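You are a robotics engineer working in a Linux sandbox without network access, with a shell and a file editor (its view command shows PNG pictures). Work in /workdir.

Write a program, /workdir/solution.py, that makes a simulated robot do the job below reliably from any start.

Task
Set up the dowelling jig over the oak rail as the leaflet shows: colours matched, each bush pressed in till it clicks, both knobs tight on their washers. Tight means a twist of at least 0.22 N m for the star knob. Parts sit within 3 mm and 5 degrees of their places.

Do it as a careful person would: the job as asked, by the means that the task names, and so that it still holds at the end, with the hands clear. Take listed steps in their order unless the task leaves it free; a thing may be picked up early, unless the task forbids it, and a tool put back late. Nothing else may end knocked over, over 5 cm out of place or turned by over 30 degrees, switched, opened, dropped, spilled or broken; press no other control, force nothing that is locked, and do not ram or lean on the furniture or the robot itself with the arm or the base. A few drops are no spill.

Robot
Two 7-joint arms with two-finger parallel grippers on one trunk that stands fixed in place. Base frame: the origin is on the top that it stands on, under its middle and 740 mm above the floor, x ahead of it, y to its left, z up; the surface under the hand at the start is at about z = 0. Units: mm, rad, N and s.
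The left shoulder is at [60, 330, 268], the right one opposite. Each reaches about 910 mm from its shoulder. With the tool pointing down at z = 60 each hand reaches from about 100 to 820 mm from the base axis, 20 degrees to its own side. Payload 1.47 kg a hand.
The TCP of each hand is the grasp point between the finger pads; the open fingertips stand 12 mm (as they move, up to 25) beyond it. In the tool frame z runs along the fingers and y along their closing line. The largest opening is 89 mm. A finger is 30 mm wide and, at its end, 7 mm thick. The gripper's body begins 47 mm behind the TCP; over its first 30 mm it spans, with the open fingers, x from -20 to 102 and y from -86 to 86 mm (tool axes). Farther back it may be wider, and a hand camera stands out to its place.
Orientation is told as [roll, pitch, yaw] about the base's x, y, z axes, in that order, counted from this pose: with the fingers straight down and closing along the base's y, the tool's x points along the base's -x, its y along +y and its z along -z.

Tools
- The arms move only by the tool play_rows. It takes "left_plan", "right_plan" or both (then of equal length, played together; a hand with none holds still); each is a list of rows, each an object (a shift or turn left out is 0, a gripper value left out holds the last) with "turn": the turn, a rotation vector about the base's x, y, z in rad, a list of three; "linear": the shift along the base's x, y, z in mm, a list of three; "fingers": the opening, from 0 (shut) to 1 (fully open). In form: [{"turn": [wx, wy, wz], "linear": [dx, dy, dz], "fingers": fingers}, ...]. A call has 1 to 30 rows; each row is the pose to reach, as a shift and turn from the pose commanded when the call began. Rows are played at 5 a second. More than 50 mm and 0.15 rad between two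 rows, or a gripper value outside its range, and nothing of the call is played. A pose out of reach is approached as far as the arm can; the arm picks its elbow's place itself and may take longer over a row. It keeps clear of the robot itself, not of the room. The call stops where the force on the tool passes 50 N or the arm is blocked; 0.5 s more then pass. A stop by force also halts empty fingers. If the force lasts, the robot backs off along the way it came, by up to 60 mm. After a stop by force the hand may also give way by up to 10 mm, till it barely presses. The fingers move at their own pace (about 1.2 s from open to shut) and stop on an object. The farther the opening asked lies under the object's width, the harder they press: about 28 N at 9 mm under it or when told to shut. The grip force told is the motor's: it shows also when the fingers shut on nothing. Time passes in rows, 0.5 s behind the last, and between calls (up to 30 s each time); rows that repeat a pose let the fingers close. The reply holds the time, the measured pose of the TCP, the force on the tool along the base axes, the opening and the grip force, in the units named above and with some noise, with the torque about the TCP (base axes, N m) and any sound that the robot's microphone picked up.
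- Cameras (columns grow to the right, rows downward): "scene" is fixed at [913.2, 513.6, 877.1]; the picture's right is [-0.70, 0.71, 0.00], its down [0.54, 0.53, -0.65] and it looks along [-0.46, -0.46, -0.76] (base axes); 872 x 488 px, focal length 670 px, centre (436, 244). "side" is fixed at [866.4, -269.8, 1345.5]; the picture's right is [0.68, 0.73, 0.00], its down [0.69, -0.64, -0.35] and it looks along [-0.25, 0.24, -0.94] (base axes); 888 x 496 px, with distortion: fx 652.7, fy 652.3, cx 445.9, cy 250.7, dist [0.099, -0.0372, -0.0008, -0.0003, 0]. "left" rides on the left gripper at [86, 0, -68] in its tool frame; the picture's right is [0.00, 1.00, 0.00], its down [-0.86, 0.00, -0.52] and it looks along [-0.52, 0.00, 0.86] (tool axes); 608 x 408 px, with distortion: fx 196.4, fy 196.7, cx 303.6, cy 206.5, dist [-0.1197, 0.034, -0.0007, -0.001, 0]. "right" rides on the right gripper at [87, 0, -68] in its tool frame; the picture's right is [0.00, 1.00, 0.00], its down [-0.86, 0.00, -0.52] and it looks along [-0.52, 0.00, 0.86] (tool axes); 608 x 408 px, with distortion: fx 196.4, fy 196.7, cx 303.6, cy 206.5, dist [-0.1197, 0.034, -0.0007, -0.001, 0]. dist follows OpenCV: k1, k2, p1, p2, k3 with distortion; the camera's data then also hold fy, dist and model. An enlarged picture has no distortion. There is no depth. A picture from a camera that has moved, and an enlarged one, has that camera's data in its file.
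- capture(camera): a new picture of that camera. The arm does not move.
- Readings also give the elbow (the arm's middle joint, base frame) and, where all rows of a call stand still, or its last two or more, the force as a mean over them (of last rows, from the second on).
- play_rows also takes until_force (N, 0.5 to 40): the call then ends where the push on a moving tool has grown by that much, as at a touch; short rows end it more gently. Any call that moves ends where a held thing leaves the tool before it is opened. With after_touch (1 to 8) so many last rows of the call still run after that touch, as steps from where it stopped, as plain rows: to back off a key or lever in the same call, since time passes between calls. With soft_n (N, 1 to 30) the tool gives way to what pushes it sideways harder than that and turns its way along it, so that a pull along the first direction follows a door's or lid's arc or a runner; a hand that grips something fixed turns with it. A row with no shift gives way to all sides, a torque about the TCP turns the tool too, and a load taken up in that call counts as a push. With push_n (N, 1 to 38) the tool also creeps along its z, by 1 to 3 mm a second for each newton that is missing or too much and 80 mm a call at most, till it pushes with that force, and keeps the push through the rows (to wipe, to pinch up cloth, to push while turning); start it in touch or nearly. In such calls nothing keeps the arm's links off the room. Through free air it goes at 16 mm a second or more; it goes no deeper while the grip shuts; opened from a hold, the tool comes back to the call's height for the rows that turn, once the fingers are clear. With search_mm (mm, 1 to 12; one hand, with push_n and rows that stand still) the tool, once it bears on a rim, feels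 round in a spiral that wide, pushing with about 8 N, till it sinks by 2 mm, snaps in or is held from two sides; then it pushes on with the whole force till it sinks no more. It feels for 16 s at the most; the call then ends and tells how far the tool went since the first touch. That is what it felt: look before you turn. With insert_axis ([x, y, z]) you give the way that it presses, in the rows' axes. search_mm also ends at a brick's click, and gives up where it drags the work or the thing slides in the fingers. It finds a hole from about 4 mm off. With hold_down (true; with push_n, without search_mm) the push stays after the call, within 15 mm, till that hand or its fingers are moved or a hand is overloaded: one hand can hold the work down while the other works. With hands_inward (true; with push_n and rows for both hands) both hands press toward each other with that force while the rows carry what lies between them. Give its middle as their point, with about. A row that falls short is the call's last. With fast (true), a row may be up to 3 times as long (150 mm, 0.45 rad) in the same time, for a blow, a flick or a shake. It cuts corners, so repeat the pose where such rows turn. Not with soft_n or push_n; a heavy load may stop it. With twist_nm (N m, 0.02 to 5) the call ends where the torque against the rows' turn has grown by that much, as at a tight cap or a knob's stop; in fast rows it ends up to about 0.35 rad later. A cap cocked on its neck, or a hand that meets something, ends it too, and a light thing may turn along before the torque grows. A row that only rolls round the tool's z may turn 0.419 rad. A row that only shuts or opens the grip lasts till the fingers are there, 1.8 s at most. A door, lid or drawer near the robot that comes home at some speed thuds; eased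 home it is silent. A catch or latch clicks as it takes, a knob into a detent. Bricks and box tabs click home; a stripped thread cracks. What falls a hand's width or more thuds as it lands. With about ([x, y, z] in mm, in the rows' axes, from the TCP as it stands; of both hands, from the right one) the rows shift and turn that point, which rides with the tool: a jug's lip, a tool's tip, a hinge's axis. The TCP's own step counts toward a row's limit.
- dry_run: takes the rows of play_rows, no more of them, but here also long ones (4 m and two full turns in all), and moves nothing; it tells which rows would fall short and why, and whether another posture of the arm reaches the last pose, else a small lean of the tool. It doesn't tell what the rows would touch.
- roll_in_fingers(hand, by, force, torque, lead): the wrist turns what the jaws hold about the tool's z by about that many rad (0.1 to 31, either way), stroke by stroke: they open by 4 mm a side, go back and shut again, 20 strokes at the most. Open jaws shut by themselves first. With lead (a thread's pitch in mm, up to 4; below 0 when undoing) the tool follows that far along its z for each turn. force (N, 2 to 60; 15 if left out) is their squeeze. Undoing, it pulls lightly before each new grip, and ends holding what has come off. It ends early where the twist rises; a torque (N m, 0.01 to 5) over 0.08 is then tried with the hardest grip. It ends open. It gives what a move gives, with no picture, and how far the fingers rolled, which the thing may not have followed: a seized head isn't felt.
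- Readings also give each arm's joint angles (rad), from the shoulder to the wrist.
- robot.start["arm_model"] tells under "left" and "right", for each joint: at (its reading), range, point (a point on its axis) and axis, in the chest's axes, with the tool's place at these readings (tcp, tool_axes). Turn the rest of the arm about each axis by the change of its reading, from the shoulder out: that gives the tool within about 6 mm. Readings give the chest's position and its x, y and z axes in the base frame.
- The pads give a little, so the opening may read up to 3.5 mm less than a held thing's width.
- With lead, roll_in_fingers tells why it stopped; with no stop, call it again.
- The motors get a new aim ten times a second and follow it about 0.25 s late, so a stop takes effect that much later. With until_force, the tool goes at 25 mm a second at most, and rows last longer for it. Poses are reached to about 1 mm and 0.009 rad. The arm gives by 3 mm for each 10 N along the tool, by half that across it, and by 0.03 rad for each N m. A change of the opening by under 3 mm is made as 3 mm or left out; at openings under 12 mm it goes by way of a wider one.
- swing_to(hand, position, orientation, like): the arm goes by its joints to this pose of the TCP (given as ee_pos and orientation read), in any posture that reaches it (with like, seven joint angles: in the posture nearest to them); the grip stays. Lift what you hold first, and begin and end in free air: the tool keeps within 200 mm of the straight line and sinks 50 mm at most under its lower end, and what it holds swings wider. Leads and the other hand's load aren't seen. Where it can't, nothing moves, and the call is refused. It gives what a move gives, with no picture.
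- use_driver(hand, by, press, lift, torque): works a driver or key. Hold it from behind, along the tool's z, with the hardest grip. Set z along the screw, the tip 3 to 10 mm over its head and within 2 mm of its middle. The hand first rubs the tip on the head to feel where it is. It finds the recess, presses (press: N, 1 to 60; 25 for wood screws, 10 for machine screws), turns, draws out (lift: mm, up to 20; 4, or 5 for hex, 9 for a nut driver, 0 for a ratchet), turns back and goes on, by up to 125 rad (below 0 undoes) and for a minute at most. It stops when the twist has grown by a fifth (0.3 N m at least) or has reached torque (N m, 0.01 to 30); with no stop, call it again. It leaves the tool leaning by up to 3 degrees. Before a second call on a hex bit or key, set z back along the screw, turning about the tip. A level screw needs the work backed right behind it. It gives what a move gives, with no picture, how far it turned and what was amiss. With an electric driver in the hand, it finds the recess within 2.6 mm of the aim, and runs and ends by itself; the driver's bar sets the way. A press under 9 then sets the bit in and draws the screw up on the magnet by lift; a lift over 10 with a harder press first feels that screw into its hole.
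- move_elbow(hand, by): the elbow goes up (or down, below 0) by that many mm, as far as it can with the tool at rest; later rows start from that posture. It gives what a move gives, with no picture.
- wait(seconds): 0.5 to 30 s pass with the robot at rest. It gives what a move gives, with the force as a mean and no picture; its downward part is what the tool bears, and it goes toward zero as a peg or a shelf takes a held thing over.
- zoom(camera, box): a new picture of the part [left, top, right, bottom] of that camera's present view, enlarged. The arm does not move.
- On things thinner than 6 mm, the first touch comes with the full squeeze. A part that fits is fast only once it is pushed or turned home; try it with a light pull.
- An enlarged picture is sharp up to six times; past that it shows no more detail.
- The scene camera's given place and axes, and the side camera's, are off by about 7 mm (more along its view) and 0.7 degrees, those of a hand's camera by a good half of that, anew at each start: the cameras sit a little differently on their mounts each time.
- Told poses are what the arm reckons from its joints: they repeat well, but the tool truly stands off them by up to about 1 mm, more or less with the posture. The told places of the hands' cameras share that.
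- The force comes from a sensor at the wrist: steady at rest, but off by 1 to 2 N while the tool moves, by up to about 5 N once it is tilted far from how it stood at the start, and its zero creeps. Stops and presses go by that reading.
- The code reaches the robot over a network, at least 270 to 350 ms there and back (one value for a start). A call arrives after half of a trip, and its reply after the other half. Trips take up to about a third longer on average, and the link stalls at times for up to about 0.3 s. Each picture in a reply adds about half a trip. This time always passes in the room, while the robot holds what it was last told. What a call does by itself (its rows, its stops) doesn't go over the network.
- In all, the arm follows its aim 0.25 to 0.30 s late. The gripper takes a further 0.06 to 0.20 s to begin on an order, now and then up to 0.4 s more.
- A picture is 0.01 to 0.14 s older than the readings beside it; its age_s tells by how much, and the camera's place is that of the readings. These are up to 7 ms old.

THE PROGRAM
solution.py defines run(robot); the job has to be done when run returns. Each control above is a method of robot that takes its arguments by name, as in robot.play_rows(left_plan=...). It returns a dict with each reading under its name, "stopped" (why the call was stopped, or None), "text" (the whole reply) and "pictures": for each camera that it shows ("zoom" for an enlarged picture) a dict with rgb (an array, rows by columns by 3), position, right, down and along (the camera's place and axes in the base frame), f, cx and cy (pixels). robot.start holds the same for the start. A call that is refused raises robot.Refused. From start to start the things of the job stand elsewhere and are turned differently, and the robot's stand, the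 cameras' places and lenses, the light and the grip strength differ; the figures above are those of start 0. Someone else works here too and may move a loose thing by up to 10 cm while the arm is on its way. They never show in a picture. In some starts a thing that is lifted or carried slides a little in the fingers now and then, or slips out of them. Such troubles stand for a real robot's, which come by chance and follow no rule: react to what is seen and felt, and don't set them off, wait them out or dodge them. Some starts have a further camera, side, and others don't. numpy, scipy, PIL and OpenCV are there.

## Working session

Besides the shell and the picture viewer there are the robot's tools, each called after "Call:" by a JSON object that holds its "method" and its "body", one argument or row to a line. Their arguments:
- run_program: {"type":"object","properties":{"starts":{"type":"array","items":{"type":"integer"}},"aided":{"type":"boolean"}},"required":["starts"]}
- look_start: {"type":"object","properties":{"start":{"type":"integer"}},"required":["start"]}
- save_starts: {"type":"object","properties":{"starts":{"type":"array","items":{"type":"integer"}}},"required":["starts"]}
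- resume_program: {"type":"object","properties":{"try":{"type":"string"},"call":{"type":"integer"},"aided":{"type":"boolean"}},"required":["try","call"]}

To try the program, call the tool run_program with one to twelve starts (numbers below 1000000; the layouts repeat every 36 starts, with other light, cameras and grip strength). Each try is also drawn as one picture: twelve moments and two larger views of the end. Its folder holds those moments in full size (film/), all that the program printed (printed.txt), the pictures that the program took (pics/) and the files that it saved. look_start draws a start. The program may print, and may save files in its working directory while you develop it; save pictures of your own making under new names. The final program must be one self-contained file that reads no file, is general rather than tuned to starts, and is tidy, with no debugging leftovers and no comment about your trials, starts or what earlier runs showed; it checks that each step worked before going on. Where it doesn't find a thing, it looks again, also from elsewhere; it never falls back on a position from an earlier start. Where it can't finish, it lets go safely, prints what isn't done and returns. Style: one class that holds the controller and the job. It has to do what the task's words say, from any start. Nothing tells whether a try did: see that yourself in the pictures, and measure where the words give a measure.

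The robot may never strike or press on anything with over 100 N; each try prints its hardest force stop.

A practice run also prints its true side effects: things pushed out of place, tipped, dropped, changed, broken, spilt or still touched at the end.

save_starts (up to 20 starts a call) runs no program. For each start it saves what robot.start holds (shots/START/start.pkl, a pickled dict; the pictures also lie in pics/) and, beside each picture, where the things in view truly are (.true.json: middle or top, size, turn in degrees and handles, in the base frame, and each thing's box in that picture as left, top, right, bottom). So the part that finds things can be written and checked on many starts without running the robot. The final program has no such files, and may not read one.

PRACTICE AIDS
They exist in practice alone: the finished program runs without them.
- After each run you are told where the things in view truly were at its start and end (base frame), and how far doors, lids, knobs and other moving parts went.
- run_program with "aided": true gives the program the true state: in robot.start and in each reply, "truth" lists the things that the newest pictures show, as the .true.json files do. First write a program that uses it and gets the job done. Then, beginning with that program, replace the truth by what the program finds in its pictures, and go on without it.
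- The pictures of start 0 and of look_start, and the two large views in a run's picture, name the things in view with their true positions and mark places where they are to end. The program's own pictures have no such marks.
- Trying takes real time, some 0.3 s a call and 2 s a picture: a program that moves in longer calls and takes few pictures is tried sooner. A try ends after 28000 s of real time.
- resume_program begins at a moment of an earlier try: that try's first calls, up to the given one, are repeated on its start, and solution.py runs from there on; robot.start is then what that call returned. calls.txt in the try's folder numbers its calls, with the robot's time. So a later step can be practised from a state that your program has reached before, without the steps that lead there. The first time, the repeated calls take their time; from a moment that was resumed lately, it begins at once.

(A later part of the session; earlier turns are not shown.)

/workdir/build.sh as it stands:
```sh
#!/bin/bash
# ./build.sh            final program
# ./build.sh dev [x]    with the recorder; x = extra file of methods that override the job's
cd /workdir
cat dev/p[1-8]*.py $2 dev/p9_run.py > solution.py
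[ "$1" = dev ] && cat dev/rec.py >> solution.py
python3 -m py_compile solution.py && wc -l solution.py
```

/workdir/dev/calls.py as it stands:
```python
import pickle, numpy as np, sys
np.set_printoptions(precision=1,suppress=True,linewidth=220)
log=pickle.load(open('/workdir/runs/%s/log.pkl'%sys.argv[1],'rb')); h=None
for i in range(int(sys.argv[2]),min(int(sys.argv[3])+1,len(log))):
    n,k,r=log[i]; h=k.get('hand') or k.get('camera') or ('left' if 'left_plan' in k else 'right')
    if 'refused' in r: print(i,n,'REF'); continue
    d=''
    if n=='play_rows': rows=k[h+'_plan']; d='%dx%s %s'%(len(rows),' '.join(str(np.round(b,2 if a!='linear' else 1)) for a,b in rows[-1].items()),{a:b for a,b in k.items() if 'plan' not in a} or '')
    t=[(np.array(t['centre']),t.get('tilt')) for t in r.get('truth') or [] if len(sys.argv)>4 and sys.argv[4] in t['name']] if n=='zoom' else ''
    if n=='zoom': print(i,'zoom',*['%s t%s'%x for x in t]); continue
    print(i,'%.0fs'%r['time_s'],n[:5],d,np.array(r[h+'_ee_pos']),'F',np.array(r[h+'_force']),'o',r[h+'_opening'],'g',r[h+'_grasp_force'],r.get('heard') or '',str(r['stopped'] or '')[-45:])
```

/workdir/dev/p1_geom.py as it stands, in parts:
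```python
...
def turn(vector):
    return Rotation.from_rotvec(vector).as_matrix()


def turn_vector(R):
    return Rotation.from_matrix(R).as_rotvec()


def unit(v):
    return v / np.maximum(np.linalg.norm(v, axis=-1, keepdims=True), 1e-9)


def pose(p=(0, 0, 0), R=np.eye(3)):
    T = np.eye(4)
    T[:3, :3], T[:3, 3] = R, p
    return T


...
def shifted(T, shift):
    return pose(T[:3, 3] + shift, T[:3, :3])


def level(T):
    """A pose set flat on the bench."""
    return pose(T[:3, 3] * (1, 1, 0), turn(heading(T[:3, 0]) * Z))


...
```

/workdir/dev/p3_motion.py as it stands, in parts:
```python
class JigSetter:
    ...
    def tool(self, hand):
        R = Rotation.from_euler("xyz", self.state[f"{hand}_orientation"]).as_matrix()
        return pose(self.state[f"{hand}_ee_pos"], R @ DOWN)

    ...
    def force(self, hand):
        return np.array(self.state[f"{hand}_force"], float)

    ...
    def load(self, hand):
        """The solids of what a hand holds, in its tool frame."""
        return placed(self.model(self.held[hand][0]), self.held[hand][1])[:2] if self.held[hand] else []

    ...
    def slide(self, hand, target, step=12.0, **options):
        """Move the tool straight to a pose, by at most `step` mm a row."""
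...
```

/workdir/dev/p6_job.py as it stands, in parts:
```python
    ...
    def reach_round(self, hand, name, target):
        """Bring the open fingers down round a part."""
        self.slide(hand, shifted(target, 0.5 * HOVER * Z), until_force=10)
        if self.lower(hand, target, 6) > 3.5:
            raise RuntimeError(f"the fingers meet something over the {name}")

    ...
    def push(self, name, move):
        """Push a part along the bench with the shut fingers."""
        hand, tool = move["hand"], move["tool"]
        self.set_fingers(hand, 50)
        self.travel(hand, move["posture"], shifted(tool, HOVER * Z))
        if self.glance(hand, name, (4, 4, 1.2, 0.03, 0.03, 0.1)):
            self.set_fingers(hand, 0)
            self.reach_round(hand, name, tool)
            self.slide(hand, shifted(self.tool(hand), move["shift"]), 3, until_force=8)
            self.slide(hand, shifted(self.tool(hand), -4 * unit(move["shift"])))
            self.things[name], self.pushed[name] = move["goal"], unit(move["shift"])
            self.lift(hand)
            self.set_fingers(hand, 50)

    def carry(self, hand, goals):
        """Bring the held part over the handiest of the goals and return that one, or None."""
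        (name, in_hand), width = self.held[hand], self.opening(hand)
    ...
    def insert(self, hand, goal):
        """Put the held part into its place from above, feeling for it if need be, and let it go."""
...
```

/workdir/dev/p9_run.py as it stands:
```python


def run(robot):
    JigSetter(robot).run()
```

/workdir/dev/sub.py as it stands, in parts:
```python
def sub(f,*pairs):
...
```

```bash
cd /workdir && cat dev/p5_planning.py; sed -n 350,412p dev/p1_geom.py
```

```text
    # ------------------------------------------------------------ planning

    def homes(self, name):
        """The poses in which a part is let go over its place."""
        T = self.things["bed"] @ shifted(home(name), LET_GO[kind(name)] * Z)
        return spun(T, 24 if is_round(name) else SYMMETRY[name])

    def over_home(self, name):
        """Whether a part is at its place or just over it, however it stands."""
        return np.linalg.norm((self.things[name] - self.things["bed"] @ home(name))[:3, 3] * (1, 1, 0.5)) < 7

    def in_place(self, name, T):
        """Whether a part at this pose has been put into the named place."""
        off = inverse(self.things["bed"] @ home(name)) @ T
        upright = abs(off[2, 2]) if kind(name) in ("rail", "washer") else off[2, 2]
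        aligned = is_round(name) or abs(wrapped(heading(off[:3, 0]), 2 * np.pi / SYMMETRY[name])) < 0.06
        return (aligned and np.linalg.norm(off[:2, 3]) < 4 and -5 < off[2, 3] < PUT_IN[kind(name)]
                and upright > np.cos(0.25 if is_round(name) else 0.08))

    def resting_places(self, name, lying):
        """Poses in which a part can be put down on the bare bench, turned like any of `lying` but for their heading."""
        free, model = self.bare * self.bench, MODELS[kind(name)]
        for s in self.scene(name):
            blank(free, s, 2)
        room = CELL * cv2.distanceTransform(np.pad(free, 1), cv2.DIST_L2, 5)[1:-1, 1:-1]
        awkward = [np.abs(np.linalg.norm(GRID - self.arms[hand]["points"][0][:2], axis=-1) - 470) / 150
                   for hand in HANDS]
        tight = np.where(room > 40, 3 * ramp(room, 130, 40) + 2 * ramp(GRID[..., 0], 260, 60), np.inf)
        spots = []
        for cost in (np.maximum(*awkward), *awkward) * 3:
            cell = np.unravel_index(np.argmin(cost + tight), cost.shape)
            if np.isfinite(tight[cell]):
                spots.append(GRID[cell])
                tight[np.linalg.norm(GRID - GRID[cell], axis=-1) < 70] = np.inf
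        poses = []
        for yaw, R in itertools.product(np.arange(12) * np.pi / 6, lying):
            T = pose(R=turn(yaw * Z) @ R)
            for spot in spots:
                place = shifted(T, (*spot, (1 if R[2, 2] > 0.99 else 3) - lowest(model, T)))
                ends = apply(place, np.linspace(-1, 1, 9)[:, None] * model[0]["half"][0] * X)
                if sample(room, (ends[None, :, 1::-1] - GRID[0, 0, ::-1]) / CELL).min() > 32:
                    poses.append(place)
        return np.array(poses).reshape(-1, 4, 4)

    def hand_cost(self, name, tools, openings, give=0.0):
        """How tight and how tilted the hand is at each pose; infinite where it can't come straight down to it."""
        tilt = np.arccos(np.clip(-tools[:, 2, 2], -1, 1))
        room, scene = np.where(tilt < STEEPEST + 0.1 * give, headroom(tools, openings[0]), -99), self.scene(name)
        for opening, lift in [(o, 0) for o in openings] + [(max(openings), 12), (max(openings), 30)]:
            points, margins = hand_points(round(opening), True)
            for chunk in np.array_split(np.flatnonzero(room >= -give), len(tools) // 40 + 1):
                if len(chunk):
                    at = points @ tools[chunk, :3, :3].transpose(0, 2, 1) + tools[chunk, None, :3, 3] + lift * Z
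                    room[chunk] = np.minimum(room[chunk], clearance(at, margins, scene))
        return np.where(room >= -give, 1.2 * tilt ** 2 + 0.6 * ramp(room, 5, -2), np.inf)

    def arm_cost(self, hand, name, tools, cost, opening, load=None):
        """Add the cost of an arm's posture over each tool pose; returns the postures and the sums."""
        Q, total = np.zeros((len(tools), 7)), np.full(len(tools), np.inf)
        near = np.linalg.norm(tools[:, :3, 3] - self.arms[hand]["points"][0], axis=1) < 950
        index = np.flatnonzero(np.isfinite(cost) & near)
        if len(index):
            hovers = np.array([shifted(tool, HOVER * Z) for tool in tools[index]])
            Q[index], extra = self.postures(hand, hovers, self.obstacles(hand, name), opening, load, tools[index])
            total[index] = cost[index] + extra
        return Q, total

    def transfers(self, name, start, goals, final):
        """Ways to carry a part from a pose to one of the goals in one grip, the best first."""
        part, options, found = kind(name), [], 0
        if not is_round(name) or part == "knob":
            starts = spun(start, SYMMETRY[part])
        else:
            starts = spun(start @ pose(R=turn(heading(start[2, :2]) * Z)), 24)
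        if part == "washer":
            starts = np.vstack([starts, starts @ pose(R=turn(np.pi * X))])
        for cost, lean, width, holds in grips(part):
            if found == 4 or (final and lean > LEAN_AT_HOME[part]):
                continue
            failures = 0
            for (hold_cost, grip), gap in itertools.product(holds, (13, 7)):
                picks, places = starts @ grip, goals @ grip
                if failures == 2 or max(picks[:, 2, 2].min(), places[:, 2, 2].min()) > -np.cos(STEEPEST):
                    break
                if min(headroom(picks, width).max(), headroom(places, width).max()) < 0:
                    continue
                at_pick = self.hand_cost(name, picks, (width, width + gap))
                if not np.isfinite(at_pick).any():
                    continue
                at_place = self.hand_cost(name, places, (width, width + 7))
                if not np.isfinite(at_place).any():
                    continue
                count, load = len(options), (name, inverse(grip))
                for hand in HANDS:
                    Q, taking = self.arm_cost(hand, name, picks, at_pick, width + gap, load)
                    i = taking.argmin()
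                    if np.isfinite(taking[i]):
                        putting = self.arm_cost(hand, name, places, at_place, width, load)[1]
                        total = cost + hold_cost + 0.5 * (gap < 10) + taking[i] + putting + 0.4 * (hand != self.active)
                        move = dict(hand=hand, part=starts[i], grip=grip, posture=Q[i], width=width, gap=gap)
                        options += [dict(move, cost=total[k], goal=goals[k], final=final)
                                    for k in np.flatnonzero(np.isfinite(total))]
                if len(options) > count:
                    found += 1
                    break
                failures += 1
        return sorted(options, key=lambda option: option["cost"])

    def lay_downs(self, name, start, tilt):
        """Ways to carry a part to the bare bench and leave it there with the given tilt."""
        spins = (0, np.pi, -np.pi / 6, 5 * np.pi / 6)[:(4 if kind(name) == "knob" else 2) if tilt else 1]
        goals = self.resting_places(name, [turn(tilt * Y) @ turn(spin * Z) for spin in spins])
        return self.transfers(name, start, goals, False) if len(goals) else []

    def pushes(self, name):
        """Ways to push a part away from its neighbours with the shut fingers, those to the freest places first."""
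        start, model, scene = self.things[name], self.model(name), self.scene(name)
        centre, corners, along = start[:3, 3], corners_of(model, start), turn(heading(start[:3, 0]) * Z) @ X
        points = np.vstack([surface(s, 6) for s in model[:2] if s["half"].min() > 0.2])
        reach, count, options = model[0]["half"][0], 12 if is_round(name) else 4, []
        for k, far, share in itertools.product(range(count), (18, 36, 60), (0, -0.8, 0.8)):
            if share and (is_round(name) or k % 2 == 0):
                continue
            way, aside = turn(2 * np.pi * k / count * Z) @ along, share * reach * along
            gone = far * way / (1 + 3 * share ** 2)
            path = [pose(centre + s * gone + Z, turn(s * 3 * np.cross(aside, gone) / reach ** 2) @ start[:3, :3])
                    for s in (0.2, 0.45, 0.7, 1)]
            room = clearance(np.array([apply(T, points) for T in path]), np.zeros(len(points)), scene, -99)
            cell = np.rint((centre[:2] + gone[:2] + 60 * way[:2] - GRID[0, 0]) / CELL).astype(int)
            if room.min() < -1.5 or not self.bench[tuple(np.clip(cell, 0, np.array(self.bench.shape) - 1))]:
                continue
            spot = centre + aside + (((corners - centre) @ way).min() - 11.5) * way
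            tips = [z for z in max(corners[:, 2].min(), 0) + np.array([3, 12]) if z < corners[:, 2].max() - 6]
            R = turn((heading(way) + np.pi / 2) * Z) @ DOWN
            tools = np.vstack([spun(pose((*spot[:2], z + finger_tip(0)), R), 2) for z in tips or [3]])
            shift = (far + 4) * way
            free = self.hand_cost(name, tools, (0,)) + self.hand_cost(name, pose(shift) @ tools, (0,))
            for hand in HANDS:
                Q, cost = self.arm_cost(hand, name, tools, free, 0)
                if np.isfinite(cost.min()):
                    total = cost.min() - 0.3 * room[-1] + 8 * (way @ self.pushed.get(name, Z) < -0.5)
                    options.append(dict(cost=total, hand=hand, posture=Q[cost.argmin()], tool=tools[cost.argmin()],
                                        shift=shift, goal=shifted(path[-1], -Z)))
        return sorted(options, key=lambda option: option["cost"])

    def carriage(self, name, start):
        """A part's next move: home if one grip takes it there, else to the bench, as far upright as it gets.

        One that stands on its head is tipped so far that it falls on its side. None if there is no grip.
        """
        homes, now, fallback = self.homes(name), angle(start[:3, 2], Z), []
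        for option in self.transfers(name, start, homes, True):
            return option
        tilts = [t for t in np.radians((90, 105, 120)) if t < now - 0.6] + [now] * (now > 0.6)
        for tilt in [0, *tilts] if is_round(name) else [0]:
            options, tried = self.lay_downs(name, start, tilt), []
            fallback += [o for o in options if np.linalg.norm(o["goal"][:2, 3] - start[:2, 3]) > 40][:1]
            for option in options:
                goal = option["goal"]
                if len(tried) < 6 and all(np.linalg.norm(goal[:2, 3] - other[:2, 3]) > 1
                                          or angle(goal[:3, 2], other[:3, 2]) > 0.9 for other in tried):
                    tried.append(goal)
                    if tilt == 0 and self.transfers(name, goal, homes, True):
                        return option
                    if 0 < tilt < 2.2 and self.lay_downs(name, toppled(name, goal), 0):
                        return option
        return fallback[0] if fallback else None

    def plan(self, name):
        """A part's next move in the fingers or, where they find no grip, a push that may give them one."""
        move = self.carriage(name, self.things[name])
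        if move:
            return move
        pushes = self.pushes(name)
        if not pushes:
            raise RuntimeError(f"the fingers can't get at the {name}")
        return next((push for push in pushes[:8] if self.carriage(name, push["goal"])), pushes[0])

    def strokes(self, name):
        """The best way to turn a knob: the hand, its posture above, its pose at a stroke's start, the stroke."""
        knob, options = self.things[name], []
        grip = pose(knob[:3, 3] + (finger_tip(KNOB_FLATS) - 7) * Z, turn(heading(knob[:3, 0]) * Z) @ DOWN)
        tools = spun(grip, 24)
        free = self.hand_cost(name, tools, (KNOB_FLATS, KNOB_CLEAR), 2)
        points, margins = hand_points(round(KNOB_CLEAR), False)
        body = points[:, 2] < -45
        for hand in HANDS:
            arm, obstacles = self.arms[hand], self.obstacles(hand, name)
            roll = np.sign(arm["axes"][6] @ arm["tool"][:3, 2]) * np.pi / 12 * np.eye(7)[6]
            above, cost = self.arm_cost(hand, name, tools, free + 3 * (np.arange(24) % 4 > 0), KNOB_CLEAR)
            below = self.solve(hand, tools, above)[0]
            for start, steps in itertools.product(np.flatnonzero(np.isfinite(cost)), (12, 8, 4)):
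                Q = np.vstack([P[start] + np.arange(steps + 1)[:, None] * roll for P in (above, below)])
                room = self.room(hand, Q, obstacles, points[body], 0.4 * margins[body]).min()
                if room > -4 and np.abs(Q[:, 6]).max() < arm["high"][6]:
                    total = (cost[start] + np.roll(free, -start)[:steps + 1].max() + 12 / steps
                             + ramp(room, 15, -4) + 0.6 * (hand != self.active))
                    options.append((total, hand, above[start], tools[start], steps * np.pi / 12))
        total, *best = min(options, key=lambda option: option[0], default=[np.inf])
        if not np.isfinite(total):
            raise RuntimeError(f"no hand has room to turn the {name}")
        return best
    for paint in set(paints[hit & free]) - {"edge", "None"}:
        where = hit & free & (paints == paint)
        scores.append(filling(paint, rgb[where]).mean())
        weights.append(np.sqrt(where.sum()))
    fill = np.average(scores, weights=weights) if scores else 0.0
    if solids[0]["round"] and (free & ~hit).any():
        fill /= 1 + likeness(solids[0]["paint"], rgb[free & ~hit]).sum() / (hit & free).sum()
    _, _, shift, support = match(view, solids, others, 0.6)
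    fit = (support * np.exp(-(shift / (0.6 + view["doubt"])) ** 2)).mean() if len(shift) else 0.0
    return float(np.sqrt(fill * fit)), share


def in_line(view, solids, others):
    """Those of the other solids that may show in front of the given ones or behind them."""
    if not others:
        return []
    eye, corners = view["T"][:3, 3], corners_of(solids)
    sight = unit(corners.mean(0) - eye)
    cone = np.arccos((unit(corners - eye) @ sight).min()) + 0.08
    offsets = np.array([s["T"][:3, 3] for s in others]) - eye
    radii = np.linalg.norm([s["half"] for s in others], axis=1) / np.linalg.norm(offsets, axis=1)
    near = (radii > 1) | (np.arccos(unit(offsets) @ sight) < cone + np.arcsin(np.minimum(radii, 1)))
    return list(itertools.compress(others, near))


def fit(model, start, views, scene, spread, reaches, axes=np.eye(3)):
    """Move a model onto its edges in the views; returns its pose and how well they then show it.

    `spread` tells how far the start may be off: three shifts along and three turns about `axes`.
    """
    frame = np.kron(np.eye(2), axes)
    prior, T = frame @ np.diag(1 / np.square(spread)) @ frame.T, start
    others = [in_line(view, placed(model, T), scene + view["own"] + view["robot"]) for view in views]
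    for reach in reaches:
        solids, centre = placed(model, T), T[:3, 3]
        rows = [equations(view, solids, hiding, reach, centre) for view, hiding in zip(views, others)]
        J, misfit = np.vstack([r[0] for r in rows]), np.concatenate([r[1] for r in rows])
        gone = np.r_[centre - start[:3, 3], turn_vector(T[:3, :3] @ start[:3, :3].T)]
        step = np.linalg.solve(J.T @ J + prior, J.T @ misfit - prior @ gone)
        T = pose(centre + step[:3], turn(step[3:]) @ T[:3, :3])
    scores, shares = np.array([resemblance(view, placed(model, T), hiding)
                               for view, hiding in zip(views, others)]).T
    return T, float(scores @ shares / max(shares.sum(), 0.25))


# -------------------------------------------------------------- bench maps

CELL = 4.0
GRID = np.stack(np.meshgrid(np.arange(-40, 1040, CELL), np.arange(-720, 720, CELL), indexing="ij"), -1)


def blank(image, solid, grow):
    """Clear the cells of a map that lie under a solid or within `grow` mm of it."""
    cells = np.rint((solid["corners"][:, :2] - GRID[0, 0]) / CELL).astype(np.int32)
    hull = cv2.convexHull(np.ascontiguousarray(cells[:, ::-1]))
    cv2.polylines(cv2.fillConvexPoly(image, hull, 0), [hull], True, 0, max(1, int(2 * grow / CELL)))


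def sight_map(view, solids):
    """For every eighth pixel, how far the camera sees before it meets one of the solids."""
    rows, columns = view["rgb"].shape[:2]
    uv = np.stack(np.meshgrid(np.arange(0, columns + 7, 8), np.arange(0, rows + 7, 8)), -1)
    rays, depth = rays_through(view, uv), np.full(uv.size // 2, 3000.0)
```

```bash
cd /workdir && python3 dev/calls.py 022_start89 88 106 | cut -c1-260
```

```text
88 zoom
89 172s swing  [ 414.2 -317.5  199.8] F [-0.1 -0.3 -0.6] o 53.1 g 0.2  
90 zoom
91 176s play_ 1x0.56  [ 413.9 -317.3  199.6] F [-0.2  0.  -0.3] o 50.4 g 0.1  
92 181s swing  [236.3 119.   96.8] F [ 0.1 -0.2 -0.4] o 50.4 g 0.1  
93 zoom
94 183s play_ 1x0.0  [236.4 118.8  96.7] F [ 0.  -0.1 -0.6] o 0.0 g 20.6  
95 185s play_ 3x[ -0.3   0.  -35.1] [ 0. -0. -0.] {'until_force': 10} [235.9 118.9  61.6] F [-0.1  0.2 -0.5] o 0.0 g 20.8  
96 188s play_ 9x[  0.2  -0.1 -35. ] [-0. -0. -0.] {'until_force': 6} [235.9 119.4  28.5] F [-0.7 -0.9  3.9] o 0.0 g 20.8  
97 190s play_ 14x[ 26.2 -30.2   0. ] [0. 0. 0.] {'until_force': 8} [239.5 115.3  28.4] F [ 1.5 -1.3  2.7] o 0.0 g 20.7   the row's line, as far along as the tool got
98 191s play_ 1x[-2.6  3.   0. ] [0. 0. 0.]  [236.9 118.5  28.3] F [ 1.6 -2.3  5.8] o 0.0 g 20.5  
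99 194s play_ 9x[ 0.  0. 70.] [0. 0. 0.]  [235.8 119.2  96.2] F [-0.1 -0.2 -0.7] o 0.0 g 20.7  
100 195s play_ 1x0.56  [235.8 119.4  96.3] F [ 0.   0.1 -0.6] o 49.9 g 0.0  
101 199s swing  [333.6  20.  177.7] F [ 0.3  0.1 -0.7] o 49.9 g 0.0  
102 zoom
103 202s swing  [400.3 -19.  178. ] F [-0.3  0.1 -0.3] o 49.9 g 0.1  
104 zoom
105 206s play_ 9x[ 0.  0. 70.] [0. 0. 0.]  [399.5 -19.1 248. ] F [ 0.1  0.2 -0.7] o 49.9 g 0.1  
106 207s play_ 4x[ 0.  0. 97.] [0. 0. 0.]  [399.3 -19.4 344.4] F [-0.4  0.3 -0.5] o 49.9 g 0.1  
```

```bash
cd /workdir && python3 dev/calls.py 022_start89 148 185 | cut -c1-230; grep -n "" runs/022_start89/out.txt | sed -n 1,60p | cut -c1-220
```

```text
148 277s swing  [ 433.8 -162.2  169.1] F [-0.7  0.1 -0.3] o 49.9 g 0.1  
149 280s swing  [236.7 117.5  96.6] F [-0.1  0.3 -0.9] o 49.9 g 0.0  
150 zoom
151 283s play_ 1x0.0  [237.  117.5  96.9] F [-0.2  0.5 -0.6] o 0.0 g 20.7  
152 285s play_ 3x[  0.5  -0.2 -35.3] [-0.  0. -0.] {'until_force': 10} [237.7 117.4  61.5] F [-0.4  0.4 -0.3] o 0.0 g 19.6  
153 288s play_ 9x[ -0.2  -0.1 -34.9] [0. 0. 0.] {'until_force': 6} [238.2 117.4  28.4] F [-0.7 -0.8  4. ] o 0.0 g 20.1  
154 290s play_ 14x[ 26.1 -30.3   0. ] [0. 0. 0.] {'until_force': 8} [250.5 103.2  28.3] F [ 1.  -1.1  3.5] o 0.0 g 20.1   the row's line, as far along as the tool got
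155 292s play_ 1x[-2.6  3.   0. ] [0. 0. 0.]  [247.6 106.   28.5] F [ 1.6 -2.5  5.7] o 0.0 g 20.0  
156 294s play_ 9x[ 0.  0. 70.] [0. 0. 0.]  [245.9 107.5  96.3] F [-0.3  0.4 -1. ] o 0.0 g 20.5  
157 296s play_ 1x0.56  [245.9 107.6  95.9] F [-0.1  0.4 -0.9] o 49.9 g 0.0  
158 299s swing  [334.6  18.2 178.2] F [-0.4  0.4 -0.8] o 49.9 g 0.1  
159 zoom
160 303s swing  [400.7 -20.5 177.8] F [-0.4  0.7 -0.8] o 49.9 g 0.0  
161 zoom
162 306s play_ 1x0.6  [400.5 -20.5 177.9] F [-0.6  0.6 -0.6] o 52.8 g 0.0  
163 308s swing  [379.2 -45.4  96.4] F [-0.3  0.4 -0.4] o 52.8 g 0.1  
164 zoom
165 311s play_ 3x[ -2.4   1.1 -34.7] [-0. -0.  0.] {'until_force': 10} [376.5 -44.6  62.1] F [ 0.   0.6 -0.6] o 52.8 g 0.1  
166 313s play_ 9x[  0.3   0.3 -35.4] [-0.  0. -0.] {'until_force': 6} [376.7 -44.5  26.6] F [ 0.1  0.4 -0.8] o 52.8 g 0.0  
167 316s play_ 1x0.0  [376.3 -44.8  26.7] F [-0.4 -0.5 -0.4] o 40.0 g 27.7  
168 318s play_ 9x[ 0.  0. 70.] [0. 0. 0.]  [376.3 -44.6  96.6] F [-0.2  0.4 -3.6] o 40.0 g 27.7  
169 zoom
170 321s swing  [ 355.6 -316.5  131.2] F [-0.1  0.6 -3.6] o 40.0 g 27.5  
171 323s play_ 5x[ 56.6 -56.5   0.1] [0. 0. 0.]  [ 412.3 -372.6  131.1] F [-0.1  0.8 -3.9] o 40.0 g 27.7  
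172 zoom
173 326s play_ 4x[-56.7  56.1   0.1] [ 0.  0. -0.]  [ 355.2 -316.5  131.6] F [-0.1  0.2 -3.7] o 40.0 g 27.4  
174 zoom
175 328s play_ 4x[ -1.7   1.5 -22.3] [ 0.1 -0.1 -0. ] {'until_force': 10} [ 353.7 -314.5  109.4] F [-0.1  0.4 -3.8] o 40.0 g 27.9  
176 zoom
177 330s play_ 2x[ -1.1  -1.7 -11.6] [ 0. -0.  0.] {'until_force': 10} [ 351.7 -316.4   98. ] F [ 0.1  0.7 -3.5] o 40.0 g 27.6  
178 333s play_ 9x[  0.9   0.2 -35.2] [-0. -0. -0.] {'until_force': 6, 'soft_n': 1.5} [ 353.2 -316.3   63.7] F [-2.7 -0.1 -0.5] o 40.0 g 27.5  
179 334s play_ 1x0.54  [ 353.2 -316.3   63.7] F [ 0.   0.7 -0.5] o 47.7 g 0.0  
180 337s play_ 9x[ 0.  0. 70.] [0. 0. 0.]  [ 353.7 -315.9  132.5] F [ 0.2  0.4 -0.7] o 47.7 g 0.2  
181 339s swing  [ 369.5 -315.7  215.9] F [ 0.3  0.5 -0.8] o 47.7 g 0.0  
182 zoom
183 344s swing  [ 388.2 -285.2  221.4] F [ 0.1  0.3 -0.6] o 47.7 g 0.0  
184 zoom
185 349s play_ 1x0.44  [ 388.2 -285.2  221.3] F [ 0.4  0.3 -0.3] o 38.4 g 0.1  
1:0 0s back_off 
2:36 63s  route 2
3:46 78s  route 2
4:66 113s survey bed(390,-278,-0 t0) leaflet(505,42,2 t0) board(617,-405,-0 t0) rail(231,-97,17 t3) bar(331,9,2 t0) tray(198,-1,-1 t0) washer 1(646,-437,19 t1) red(541,-475,17 t0) washer 2(582,-373,19 t1) yellow(606,-408
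5:66 113s PLAN rail right home c2.7 [ 0.   0.  20.1] 13 tilts 0 0 cpu 0.6
6:69 119s  glance rail s0.98 d [-0.5  1.5  1.5] [-15.  -6.   3.] 
7:71 125s  lower -0.7 F [-0.2  0.3  0.1]
8:74 130s  held s0.94 [ 0.8  0.8 19.1] d [ 0.2  0.9 -0.4] [11. -4.  2.] o 45.1 Fz -1.5
9:74 130s pick rail True
10:77 134s  glance bed s0.79 d [ 3.   0.7 -0.7] [0. 1. 0.] 
11:79 137s  held s0.93 [ 1.6  0.7 18.7] d [ 0.8 -0.1 -0.4] [11.  9.  0.] o 45.1 Fz -1.6
12:81 140s  held s0.89 [ 2.   1.  19.1] d [0.3 0.2 0.4] [13. -6.  1.] o 45.1 Fz -1.7
13:83 144s  lower 5.0 F [-1.1  0.4 -0.8]
14:84 161s    . play_rows [ 389.9 -278.7   44. ] F [-0.1 -7.   6.5] Tz 0.18 o 44.8 
15:86 166s insert right 
16:90 172s  examine rail s0.99 [ 392.9 -277.5   22.3] t0 err[ 0.9 -0.5 -1.7] t0 rel [-0.3  0.2 -1.7]
17:90 172s install rail 
18:90 172s PLAN PUSH bar right [236.12 118.82  26.65] [ 26.19 -30.23   0.  ]
19:93 181s  glance bar s0.91 d [-0.2  0.6  2.3] [  1. -13.  -2.] 
20:96 188s  lower 1.9 F [-0.7 -0.9  3.9]
21:104 202s !! examine the bar isn't where it was
22:104 202s PRINT Setback: the bar isn't where it was.
23:105 206s back_off 
24:146 270s survey bed(393,-278,-3 t0) leaflet(504,42,2 t0) board(617,-404,-1 t0) bar(332,7,3 t0) tray(198,-0,-2 t0) yellow(606,-408,24 t0) washer 1(582,-373,18 t1) red(541,-475,17 t3) washer 2(646,-437,19 t1) blue(504,-
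25:146 270s PLAN PUSH bar right [237.53 117.3   26.65] [ 26.09 -30.32   0.  ]
26:147 274s  route 2
27:150 280s  glance bar s0.91 d [0.3 1.1 1.9] [  1. -13.  -4.] 
28:153 288s  lower 1.8 F [-0.7 -0.8  4. ]
29:161 303s  examine bar s0.58 [353.  -14.8   4.8] t1 err[ 11.  -11.8  -1.2] t0 rel [158.3 214.6 -34.5]
30:161 303s PLAN bar right home c3.6 [-40.   0.  22.] 13 tilts -0 -0 cpu 0.4
31:164 308s  glance bar s0.57 d [-2.   1.2 -0.1] [-4. -3.  2.] 
32:166 313s  lower -0.1 F [ 0.1  0.4 -0.8]
33:169 318s  held s0.92 [-52.5  -0.2  22.2] d [-12.4   0.5   0.1] [2. 1. 1.] o 40.0 Fz -3.6
34:169 318s pick bar True
35:172 323s  glance bed s0.92 d [-1.6  1.7 -0. ] [-1. -1.  0.] 
36:174 326s  held s0.75 [-52.2   0.1  26. ] d [0.3 0.3 3.8] [ 0. 67. -3.] o 40.0 Fz -3.7
37:176 328s  held s0.86 [-53.3   0.   27.4] d [-1.  -0.1  1.4] [ 3. 14.  3.] o 40.0 Fz -3.8
38:178 333s  lower 0.9 F [-2.7 -0.1 -0.5]
39:180 337s insert right 
40:184 344s  examine bar s0.90 [ 393.3 -277.6   41. ] t0 err[ 1.3 -0.6 -1. ] t0 rel [ 0.7 -1.9 -1. ]
41:184 344s install bar 
42:184 344s PLAN red right home c1.4 [ 0.  0. 19.] 13 tilts 3 0 cpu 2.5
43:187 351s  glance red s0.93 d [ 0.4  0.2 -0.8] [ 1.  8. 11.] 
44:189 356s  lower 0.6 F [ 0.   0.2 -0.5]
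45:192 361s  held s0.79 [-0.4  0.4 21. ] d [-0.9  0.9  1. ] [ -1. -14.  -0.] o 24.8 Fz -1.0
46:192 361s pick red True
47:194 364s  glance bed s0.90 d [ 1.8 -0.5 -0.9] [1. 2. 1.] 
48:195 364s  held s0.66 [-5.5  0.3 25.7] d [-5.1 -0.1  4.6] [  -2. -248.   -1.] o 24.8 Fz -0.9
49:197 368s  held s0.71 [-2.6  0.5 22.8] d [ 2.9  0.2 -2.8] [ -1. 199.  -1.] o 24.8 Fz -0.9
50:199 372s  lower 9.1 F [-0.3  0.2  0.3]
51:200 377s    . play_rows [ 356.3 -312.    74.3] F [ 0.   0.2 -0.3] Tz -0.01 o 24.0 stopped in row 2 (right hand): it sank and bears again, or is held from two sides; the commanded pose is now the measured one
52:202 381s insert right 
53:206 387s  examine red s0.89 [ 357.5 -312.8   53.9] t0 err[ 1.5 -0.8 -1.6] t0 rel [-0.4  0.3 -0.1]
54:209 390s  glance red s0.97 d [ 0.2 -0.4  0. ] [-4. -9.  3.] 
55:212 398s  lower 8.1 F [ 0.   0.2 -0.1]
56:214 401s    . play_rows [ 358.5 -312.9   84.3] F [-10.2  -3.4  26.9] Tz 0.04 o 0.0 heard: snap
57:216 406s press red True
58:220 411s  examine red s0.88 [ 358.  -312.9   52.6] t0 err[ 1.  -0.9 -1.9] t0 rel [-0.1 -0.1 -1.4]
59:220 411s install red 
60:220 411s PLAN yellow right home c1.1 [ 0.  0. 19.] 13 tilts -0 0 cpu 3.5
```

```bash
cd /workdir && python3 - <<'E'
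import pickle
L=pickle.load(open('runs/022_start89/log.pkl','rb'))
print(type(L), len(L))
for i in (95,96,97,153,154):
    e=L[i]
    print(i, type(e), [k for k in (e.keys() if isinstance(e,dict) else range(len(e)))][:8])
    r=e[-1] if not isinstance(e,dict) else e
    print(str(r.get('stopped'))[:400]); print(str(r.get('text'))[:600]); print()
E
cat dev/calls.py | head -30
```

```text
<class 'list'> 641
95 <class 'tuple'> [0, 1, 2]
None
time_s: 185.3
left_ee_pos: [228.6, 566.0, 370.1]
left_orientation: [0.002, -0.002, -2.192]
left_force: [0.1, -0.1, 0.0]
left_wrist_torque: [0.01, 0.02, 0.0]
left_opening: 40.0
left_grasp_force: 0.1
left_joint angles: [-0.925, -0.62, -0.017, 2.183, -0.009, 1.58, 0.01]
left_elbow: [-17.9, 228.8, 537.0]
right_ee_pos: [235.9, 118.9, 61.6]
right_orientation: [0.002, 0.0, 0.715]
right_force: [-0.1, 0.2, -0.5]
right_wrist_torque: [-0.02, -0.01, 0.0]
right_opening: 0.0
right_grasp_force: 20.8
right_joint angles: [1.089, 0.298, 0.11, 2.189, -0.051, 0.656, -2.623]
right_elbow: [117.8, -206.9, 533.1]
rig

96 <class 'tuple'> [0, 1, 2]
None
time_s: 188.0
left_ee_pos: [228.6, 566.0, 370.1]
left_orientation: [0.002, -0.002, -2.192]
left_force: [0.0, -0.2, 0.1]
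left_wrist_torque: [0.02, 0.0, -0.01]
left_opening: 40.0
left_grasp_force: 0.0
left_joint angles: [-0.925, -0.62, -0.017, 2.183, -0.009, 1.58, 0.01]
left_elbow: [-17.9, 228.8, 537.0]
right_ee_pos: [235.9, 119.4, 28.5]
right_orientation: [0.0, 0.0, 0.715]
right_force: [-0.7, -0.9, 3.9]
right_wrist_torque: [-0.08, -0.03, -0.01]
right_opening: 0.0
right_grasp_force: 20.8
right_joint angles: [1.134, 0.375, 0.063, 2.196, -0.042, 0.572, -2.628]
right_elbow: [123.1, -187.2, 521.1]
r

97 <class 'tuple'> [0, 1, 2]
stopped in row 4 (right hand): the force on the tool changed by as much as was asked; the commanded pose now lies on the row's line, as far along as the tool got
time_s: 189.7
left_ee_pos: [228.6, 566.0, 370.1]
left_orientation: [0.002, -0.002, -2.192]
left_force: [0.1, -0.1, -0.1]
left_wrist_torque: [0.01, 0.01, 0.0]
left_opening: 40.0
left_grasp_force: 0.0
left_joint angles: [-0.925, -0.62, -0.017, 2.183, -0.009, 1.58, 0.01]
left_elbow: [-17.9, 228.8, 537.0]
right_ee_pos: [239.5, 115.3, 28.4]
right_orientation: [-0.002, 0.002, 0.712]
right_force: [1.5, -1.3, 2.7]
right_wrist_torque: [-0.02, -0.03, -0.01]
right_opening: 0.0
right_grasp_force: 20.7
right_joint angles: [1.124, 0.37, 0.061, 2.203, -0.044, 0.571, -2.635]
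right_elbow: [123.8, -189.0, 522.2

153 <class 'tuple'> [0, 1, 2]
None
time_s: 288.0
left_ee_pos: [228.4, 566.0, 369.8]
left_orientation: [0.0, 0.0, -2.194]
left_force: [0.3, -0.4, 0.1]
left_wrist_torque: [0.07, 0.05, -0.01]
left_opening: 40.0
left_grasp_force: 0.1
left_joint angles: [-0.927, -0.623, -0.016, 2.187, -0.009, 1.578, 0.007]
left_elbow: [-18.0, 228.0, 536.9]
right_ee_pos: [238.2, 117.4, 28.4]
right_orientation: [-0.001, 0.0, 0.714]
right_force: [-0.7, -0.8, 4.0]
right_wrist_torque: [-0.1, -0.05, -0.03]
right_opening: 0.0
right_grasp_force: 20.1
right_joint angles: [1.126, 0.374, 0.065, 2.197, -0.047, 0.572, -2.628]
right_elbow: [124.0, -188.1, 522.1]


154 <class 'tuple'> [0, 1, 2]
stopped in row 8 (right hand): the force on the tool changed by as much as was asked; the commanded pose now lies on the row's line, as far along as the tool got
time_s: 290.5
left_ee_pos: [228.4, 566.0, 369.9]
left_orientation: [0.0, 0.0, -2.194]
left_force: [0.3, -0.2, 0.1]
left_wrist_torque: [0.05, 0.05, -0.01]
left_opening: 40.0
left_grasp_force: 0.0
left_joint angles: [-0.927, -0.623, -0.016, 2.187, -0.009, 1.578, 0.007]
left_elbow: [-18.0, 228.0, 536.9]
right_ee_pos: [250.5, 103.2, 28.3]
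right_orientation: [-0.003, 0.002, 0.71]
right_force: [1.0, -1.1, 3.5]
right_wrist_torque: [-0.16, -0.1, -0.02]
right_opening: 0.0
right_grasp_force: 20.1
right_joint angles: [1.093, 0.354, 0.063, 2.229, -0.047, 0.562, -2.66]
right_elbow: [126.0, -195.1, 524.9]
r

import pickle, numpy as np, sys
np.set_printoptions(precision=1,suppress=True,linewidth=220)
log=pickle.load(open('/workdir/runs/%s/log.pkl'%sys.argv[1],'rb')); h=None
for i in range(int(sys.argv[2]),min(int(sys.argv[3])+1,len(log))):
    n,k,r=log[i]; h=k.get('hand') or k.get('camera') or ('left' if 'left_plan' in k else 'right')
    if 'refused' in r: print(i,n,'REF'); continue
    d=''
    if n=='play_rows': rows=k[h+'_plan']; d='%dx%s %s'%(len(rows),' '.join(str(np.round(b,2 if a!='linear' else 1)) for a,b in rows[-1].items()),{a:b for a,b in k.items() if 'plan' not in a} or '')
    t=[(np.array(t['centre']),t.get('tilt')) for t in r.get('truth') or [] if len(sys.argv)>4 and sys.argv[4] in t['name']] if n=='zoom' else ''
    if n=='zoom': print(i,'zoom',*['%s t%s'%x for x in t]); continue
    print(i,'%.0fs'%r['time_s'],n[:5],d,np.array(r[h+'_ee_pos']),'F',np.array(r[h+'_force']),'o',r[h+'_opening'],'g',r[h+'_grasp_force'],r.get('heard') or '',str(r['stopped'] or '')[-45:])
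```

```bash
cd /workdir && ls runs/022_start89 runs/022_start89/pics | head -30; ls runs/022_start89/pics | wc -l
```

```text
runs/022_start89:
calls.txt
film
film.png
log.pkl
out.txt
pics
printed.txt
snaps.pkl
solution.py

runs/022_start89/pics:
000_left.json
000_left.png
000_right.json
000_right.png
000_scene.json
000_scene.png
000_side.json
000_side.png
006_zoom.json
006_zoom.png
007_zoom.json
007_zoom.png
008_zoom.json
008_zoom.png
009_zoom.json
009_zoom.png
012_zoom.json
012_zoom.png
400
```

```bash
cd /workdir && cat dev/sub.py && python3 - <<'E'
import sys; sys.path.insert(0,'dev')
from sub import sub
sub('dev/p6_job.py', '''            self.reach_round(hand, name, tool)
            self.slide(hand, shifted(self.tool(hand), move["shift"]), 3, until_force=8)
            self.slide(hand, shifted(self.tool(hand), -4 * unit(move["shift"])))
            self.things[name], self.pushed[name] = move["goal"], unit(move["shift"])
''', '''            self.reach_round(hand, name, tool)
            if self.force(hand)[2] > 1.5:
                self.slide(hand, shifted(self.tool(hand), 3.5 * Z))
            start, way = self.tool(hand), unit(move["shift"])
            self.slide(hand, shifted(start, move["shift"]), 3, until_force=8)
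            share = (self.tool(hand) - start)[:3, 3] @ way / np.linalg.norm(move["shift"])
            self.things[name], self.pushed[name] = between(self.things[name], move["goal"], share), way
            self.slide(hand, shifted(self.tool(hand), -4 * way))
''')
sub('dev/p1_geom.py', '''def level(T):''', '''def between(A, B, share):
    """The pose that lies a share of the way from A to B."""
    spin = turn_vector(B[:3, :3] @ A[:3, :3].T)
    return pose(A[:3, 3] + share * (B - A)[:3, 3], turn(share * spin) @ A[:3, :3])


def level(T):''')
E
./build.sh dev; cat dev/rec.py | head -120
```

```text
def sub(f,*pairs):
    f='/workdir/dev/'+f; s=open(f).read()
    for a,b in zip(pairs[::2],pairs[1::2]):
        if isinstance(a,tuple):
            assert s.count(a[0])==1,(f,a,s.count(a[0])); i=s.index(a[0]); j=s.index(a[1],i+1) if a[1] else len(s); s=s[:i]+b+s[j:]
        else:
            assert s.count(a)==1,(f,a,s.count(a)); s=s.replace(a,b)
    open(f,'w').write(s)
1906 solution.py


# ---- development recorder ----
import pickle as _pickle, time as _time, traceback as _tb
np.set_printoptions(precision=2, suppress=True, linewidth=200)
_out = open('out.txt', 'w', buffering=1)
_N = {'grey jig bed':'bed','oak rail':'rail','guide bar':'bar','thick washer':'washer','red drill bush':'red','yellow drill bush':'yellow','blue drill bush':'blue','star knob':'knob','dowelling jig leaflet':'leaflet','bush board':'board','guide bar board':'tray'}
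_C = {'bed':33,'board':11,'tray':8.5,'leaflet':133,'knob':-8.1,'red':-5.5,'yellow':-5.5,'blue':-5.5}
class _Rec:
    def __init__(self, robot):
        self._r = robot; self.Refused = robot.Refused; self.start = robot.start; self.log = [('start', {}, self._strip(robot.start))]; self.snaps = []; self.truth = []
    @staticmethod
    def _strip(r):
        r = dict(r); r['pictures'] = {k: {a: b for a, b in p.items() if a != 'rgb'} for k, p in r.get('pictures', {}).items()}
        return r
    def __getattr__(self, name):
        def call(**k):
            try:
                r = getattr(self._r, name)(**k)
            except self.Refused as e:
                self.log.append((name, k, {'refused': str(e)})); self.say('refused'); raise
            self.log.append((name, k, self._strip(r)))
            if r.get('pictures') and r.get('truth'): self.truth = r['truth']
            extra = [l for l in r['text'].splitlines() if not l.startswith(('left_', 'right_', 'chest', 'time_s', 'truth')) and 'joints allow' not in l and 'went since' not in l]
            h = k.get('hand') or ('left' if 'left_plan' in k else 'right')
            if name != 'zoom' and 'twist_nm' not in k and (r.get('stopped') or name == 'roll_in_fingers' or r.get('heard') or 'search_mm' in k) and not ('until_force' in k and 'asked' in str(r.get('stopped')) and not r.get('heard')):
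                self.say('   .', name, np.array(r[h + '_ee_pos']), 'F', np.array(r[h + '_force']), 'Tz', r[h + '_wrist_torque'][2], 'o', r[h + '_opening'], ' / '.join(extra)[:130])
            if len(self.log) % 25 == 0: self.save()
            return r
        return call
    def say(self, *a):
        t = next((r['time_s'] for n, k, r in self.log[::-1] if 'time_s' in r), 0)
        print('%d %.0fs' % (len(self.log) - 1, t), *a, file=_out)
    def save(self):
        _pickle.dump(self.log, open('log.pkl', 'wb')); _pickle.dump(self.snaps, open('snaps.pkl', 'wb'))
def _err(rec, name, T):
    c = apply(T, _C.get(kind(name), 0) * Z)
    t = min((t for t in rec.truth if _N.get(t['name']) == kind(name)), key=lambda t: np.linalg.norm(np.array(t['centre']) - c), default=None)
    s = '%s t%.0f' % (T[:3, 3].round(1), np.degrees(angle(T[:3, 2], Z)))
    return s if t is None else s + ' err%s t%.0f' % ((c - t['centre']).round(1), t.get('tilt') or 0)
_last = {}
def _wrap(method):
    inner = getattr(JigSetter, method)
    def outer(self, *a, **k):
        rec, t0, i0 = self.robot, _time.process_time(), len(self.robot.log)
        rec.snaps.append(dict(method=method, i=i0, args=a, things=dict(self.things), held=dict(self.held), done=list(self.done), mount=dict(self.mount), active=self.active, bare=self.bare, bench=self.bench))
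        snap = rec.snaps[-1]; _last['best'] = 0
        try: r = inner(self, *a, **k)
        except Exception as e:
            if getattr(e, 'told', 0) == 0: rec.say('!!', method, e if isinstance(e, RuntimeError) else 'BUG ' + ' | '.join(_tb.format_exc().splitlines()[-5:])); e.told = 1
            raise
        if method == 'survey': rec.say('survey', ' '.join('%s(%.0f,%.0f,%.0f t%.0f)' % (n, *T[:3, 3], np.degrees(angle(T[:3, 2], Z))) for n, T in self.things.items()))
        elif method == 'plan' and 'shift' in r: rec.say('PLAN PUSH', a[0], r['hand'], r['tool'][:3, 3], r['shift'])
        elif method == 'plan': rec.say('PLAN', a[0], r['hand'], 'home' if r['final'] else (r['goal'][:3, 3].round(), round(np.degrees(angle(r['goal'][:3, 2], Z)))), 'c%.1f' % r['cost'], inverse(r['grip'])[:3, 3].round(1), r['gap'], 'tilts %.0f %.0f' % tuple(np.degrees(np.arcsin((r[n] @ r['grip'])[2, 0])) for n in ('part', 'goal')), 'cpu %.1f' % (_time.process_time() - t0))
        elif method == 'glance': T, T0 = _last['T'], snap['things'][a[1]]; rec.say(' glance', a[1], 's%.2f' % _last['score'], 'd', (T[:3, 3] - T0[:3, 3]).round(1), (turn_vector(T[:3, :3] @ T0[:3, :3].T) * 1e3).round(), '' if r else 'FAILED')
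        elif method == 'measure_held': G, G0 = self.held[a[0]][1], snap['held'][a[0]][1]; rec.say(' held s%.2f' % _last['best'], G[:3, 3].round(1), 'd', (G[:3, 3] - G0[:3, 3]).round(1), (turn_vector(G[:3, :3] @ G0[:3, :3].T) * 1e3).round(), 'o', self.opening(a[0]), 'Fz', self.force(a[0])[2])
        elif method == 'examine': rec.say(' examine', a[0], 's%.2f' % _last['best'], _err(rec, a[0], self.things[a[0]]), 'rel', a[0] == 'bed' or (inverse(self.things['bed'] @ home(a[0])) @ self.things[a[0]])[:3, 3].round(1))
        elif method == 'lower': rec.say(' lower %.1f' % r, 'F', self.force(a[0]))
        elif method == 'wind':
            if r or len(rec.log) - i0 > 3: rec.say(' wind', r, self.tool(a[0])[:3, 3], 'calls', len(rec.log) - i0, [(x[2][a[0] + '_wrist_torque'][2]) for x in rec.log[i0 + 1:-1]], rec.log[-2][2][a[0] + '_force'])
        elif method == 'route':
            if len(r) > 1: rec.say(' route', len(r))
        elif method != 'travel': rec.say(method, *[x for x in a if isinstance(x, str)], '' if r is None else r if np.isscalar(r) else '..')
        return r
    setattr(JigSetter, method, outer)
for _m in ('survey plan glance measure_held examine lower route travel insert press pick install tighten lay_aside put_down wind back_off').split():
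    if hasattr(JigSetter, _m): _wrap(_m)
_fit = fit
def fit(*a, **k):
    r = _fit(*a, **k); _last.update(score=r[1], T=r[0], best=max(r[1], _last.get('best', 0))); return r
_inner_run = run
def run(robot):
    rec = _Rec(robot)
    import builtins
    globals()['print'] = lambda *a, **k: builtins.print(*a, **k) if k else (builtins.print(*a), rec.say('PRINT', *a))
    try:
        _inner_run(rec)
    except Exception:
        rec.say(_tb.format_exc()); print('CRASH', _tb.format_exc().splitlines()[-1])
    finally:
        rec.save(); rec.say('END cpu %.0f' % _time.process_time())Traceback (most recent call last):
  File "<stdin>", line 3, in <module>
  File "/workdir/dev/sub.py", line 2, in sub
    f='/workdir/dev/'+f; s=open(f).read()
                           ~~~~^^^
FileNotFoundError: [Errno 2] No such file or directory: '/workdir/dev/dev/p6_job.py'
```

```bash
cd /workdir && python3 - <<'E'
import sys; sys.path.insert(0,'dev')
from sub import sub
sub('p6_job.py', '''            self.reach_round(hand, name, tool)
            self.slide(hand, shifted(self.tool(hand), move["shift"]), 3, until_force=8)
            self.slide(hand, shifted(self.tool(hand), -4 * unit(move["shift"])))
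            self.things[name], self.pushed[name] = move["goal"], unit(move["shift"])
''', '''            self.reach_round(hand, name, tool)
            if self.force(hand)[2] > 1.5:
                self.slide(hand, shifted(self.tool(hand), 3.5 * Z))
            start, way = self.tool(hand), unit(move["shift"])
            self.slide(hand, shifted(start, move["shift"]), 3, until_force=8)
            share = (self.tool(hand) - start)[:3, 3] @ way / np.linalg.norm(move["shift"])
            self.things[name], self.pushed[name] = between(self.things[name], move["goal"], share), way
            self.slide(hand, shifted(self.tool(hand), -4 * way))
''')
sub('p1_geom.py', '''def level(T):''', '''def between(A, B, share):
    """The pose that lies a share of the way from A to B."""
    spin = turn_vector(B[:3, :3] @ A[:3, :3].T)
    return pose(A[:3, 3] + share * (B - A)[:3, 3], turn(share * spin) @ A[:3, :3])


def level(T):''')
E
./build.sh; awk 'length>120' solution.py | wc -l; python3 -m pyflakes solution.py 2>&1 | head; grep -n "print(" solution.py; tail -5 solution.py
```

```text
1835 solution.py
0
python3.13: No module named pyflakes
1810:                print(f"Setback: {setback}.")
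1822:                print(f"Setback: {setback}.")
1831:        print("Not done: " + "; ".join(self.faults) + "." if self.faults else "The jig is set up.")
        print("Not done: " + "; ".join(self.faults) + "." if self.faults else "The jig is set up.")


def run(robot):
    JigSetter(robot).run()
```

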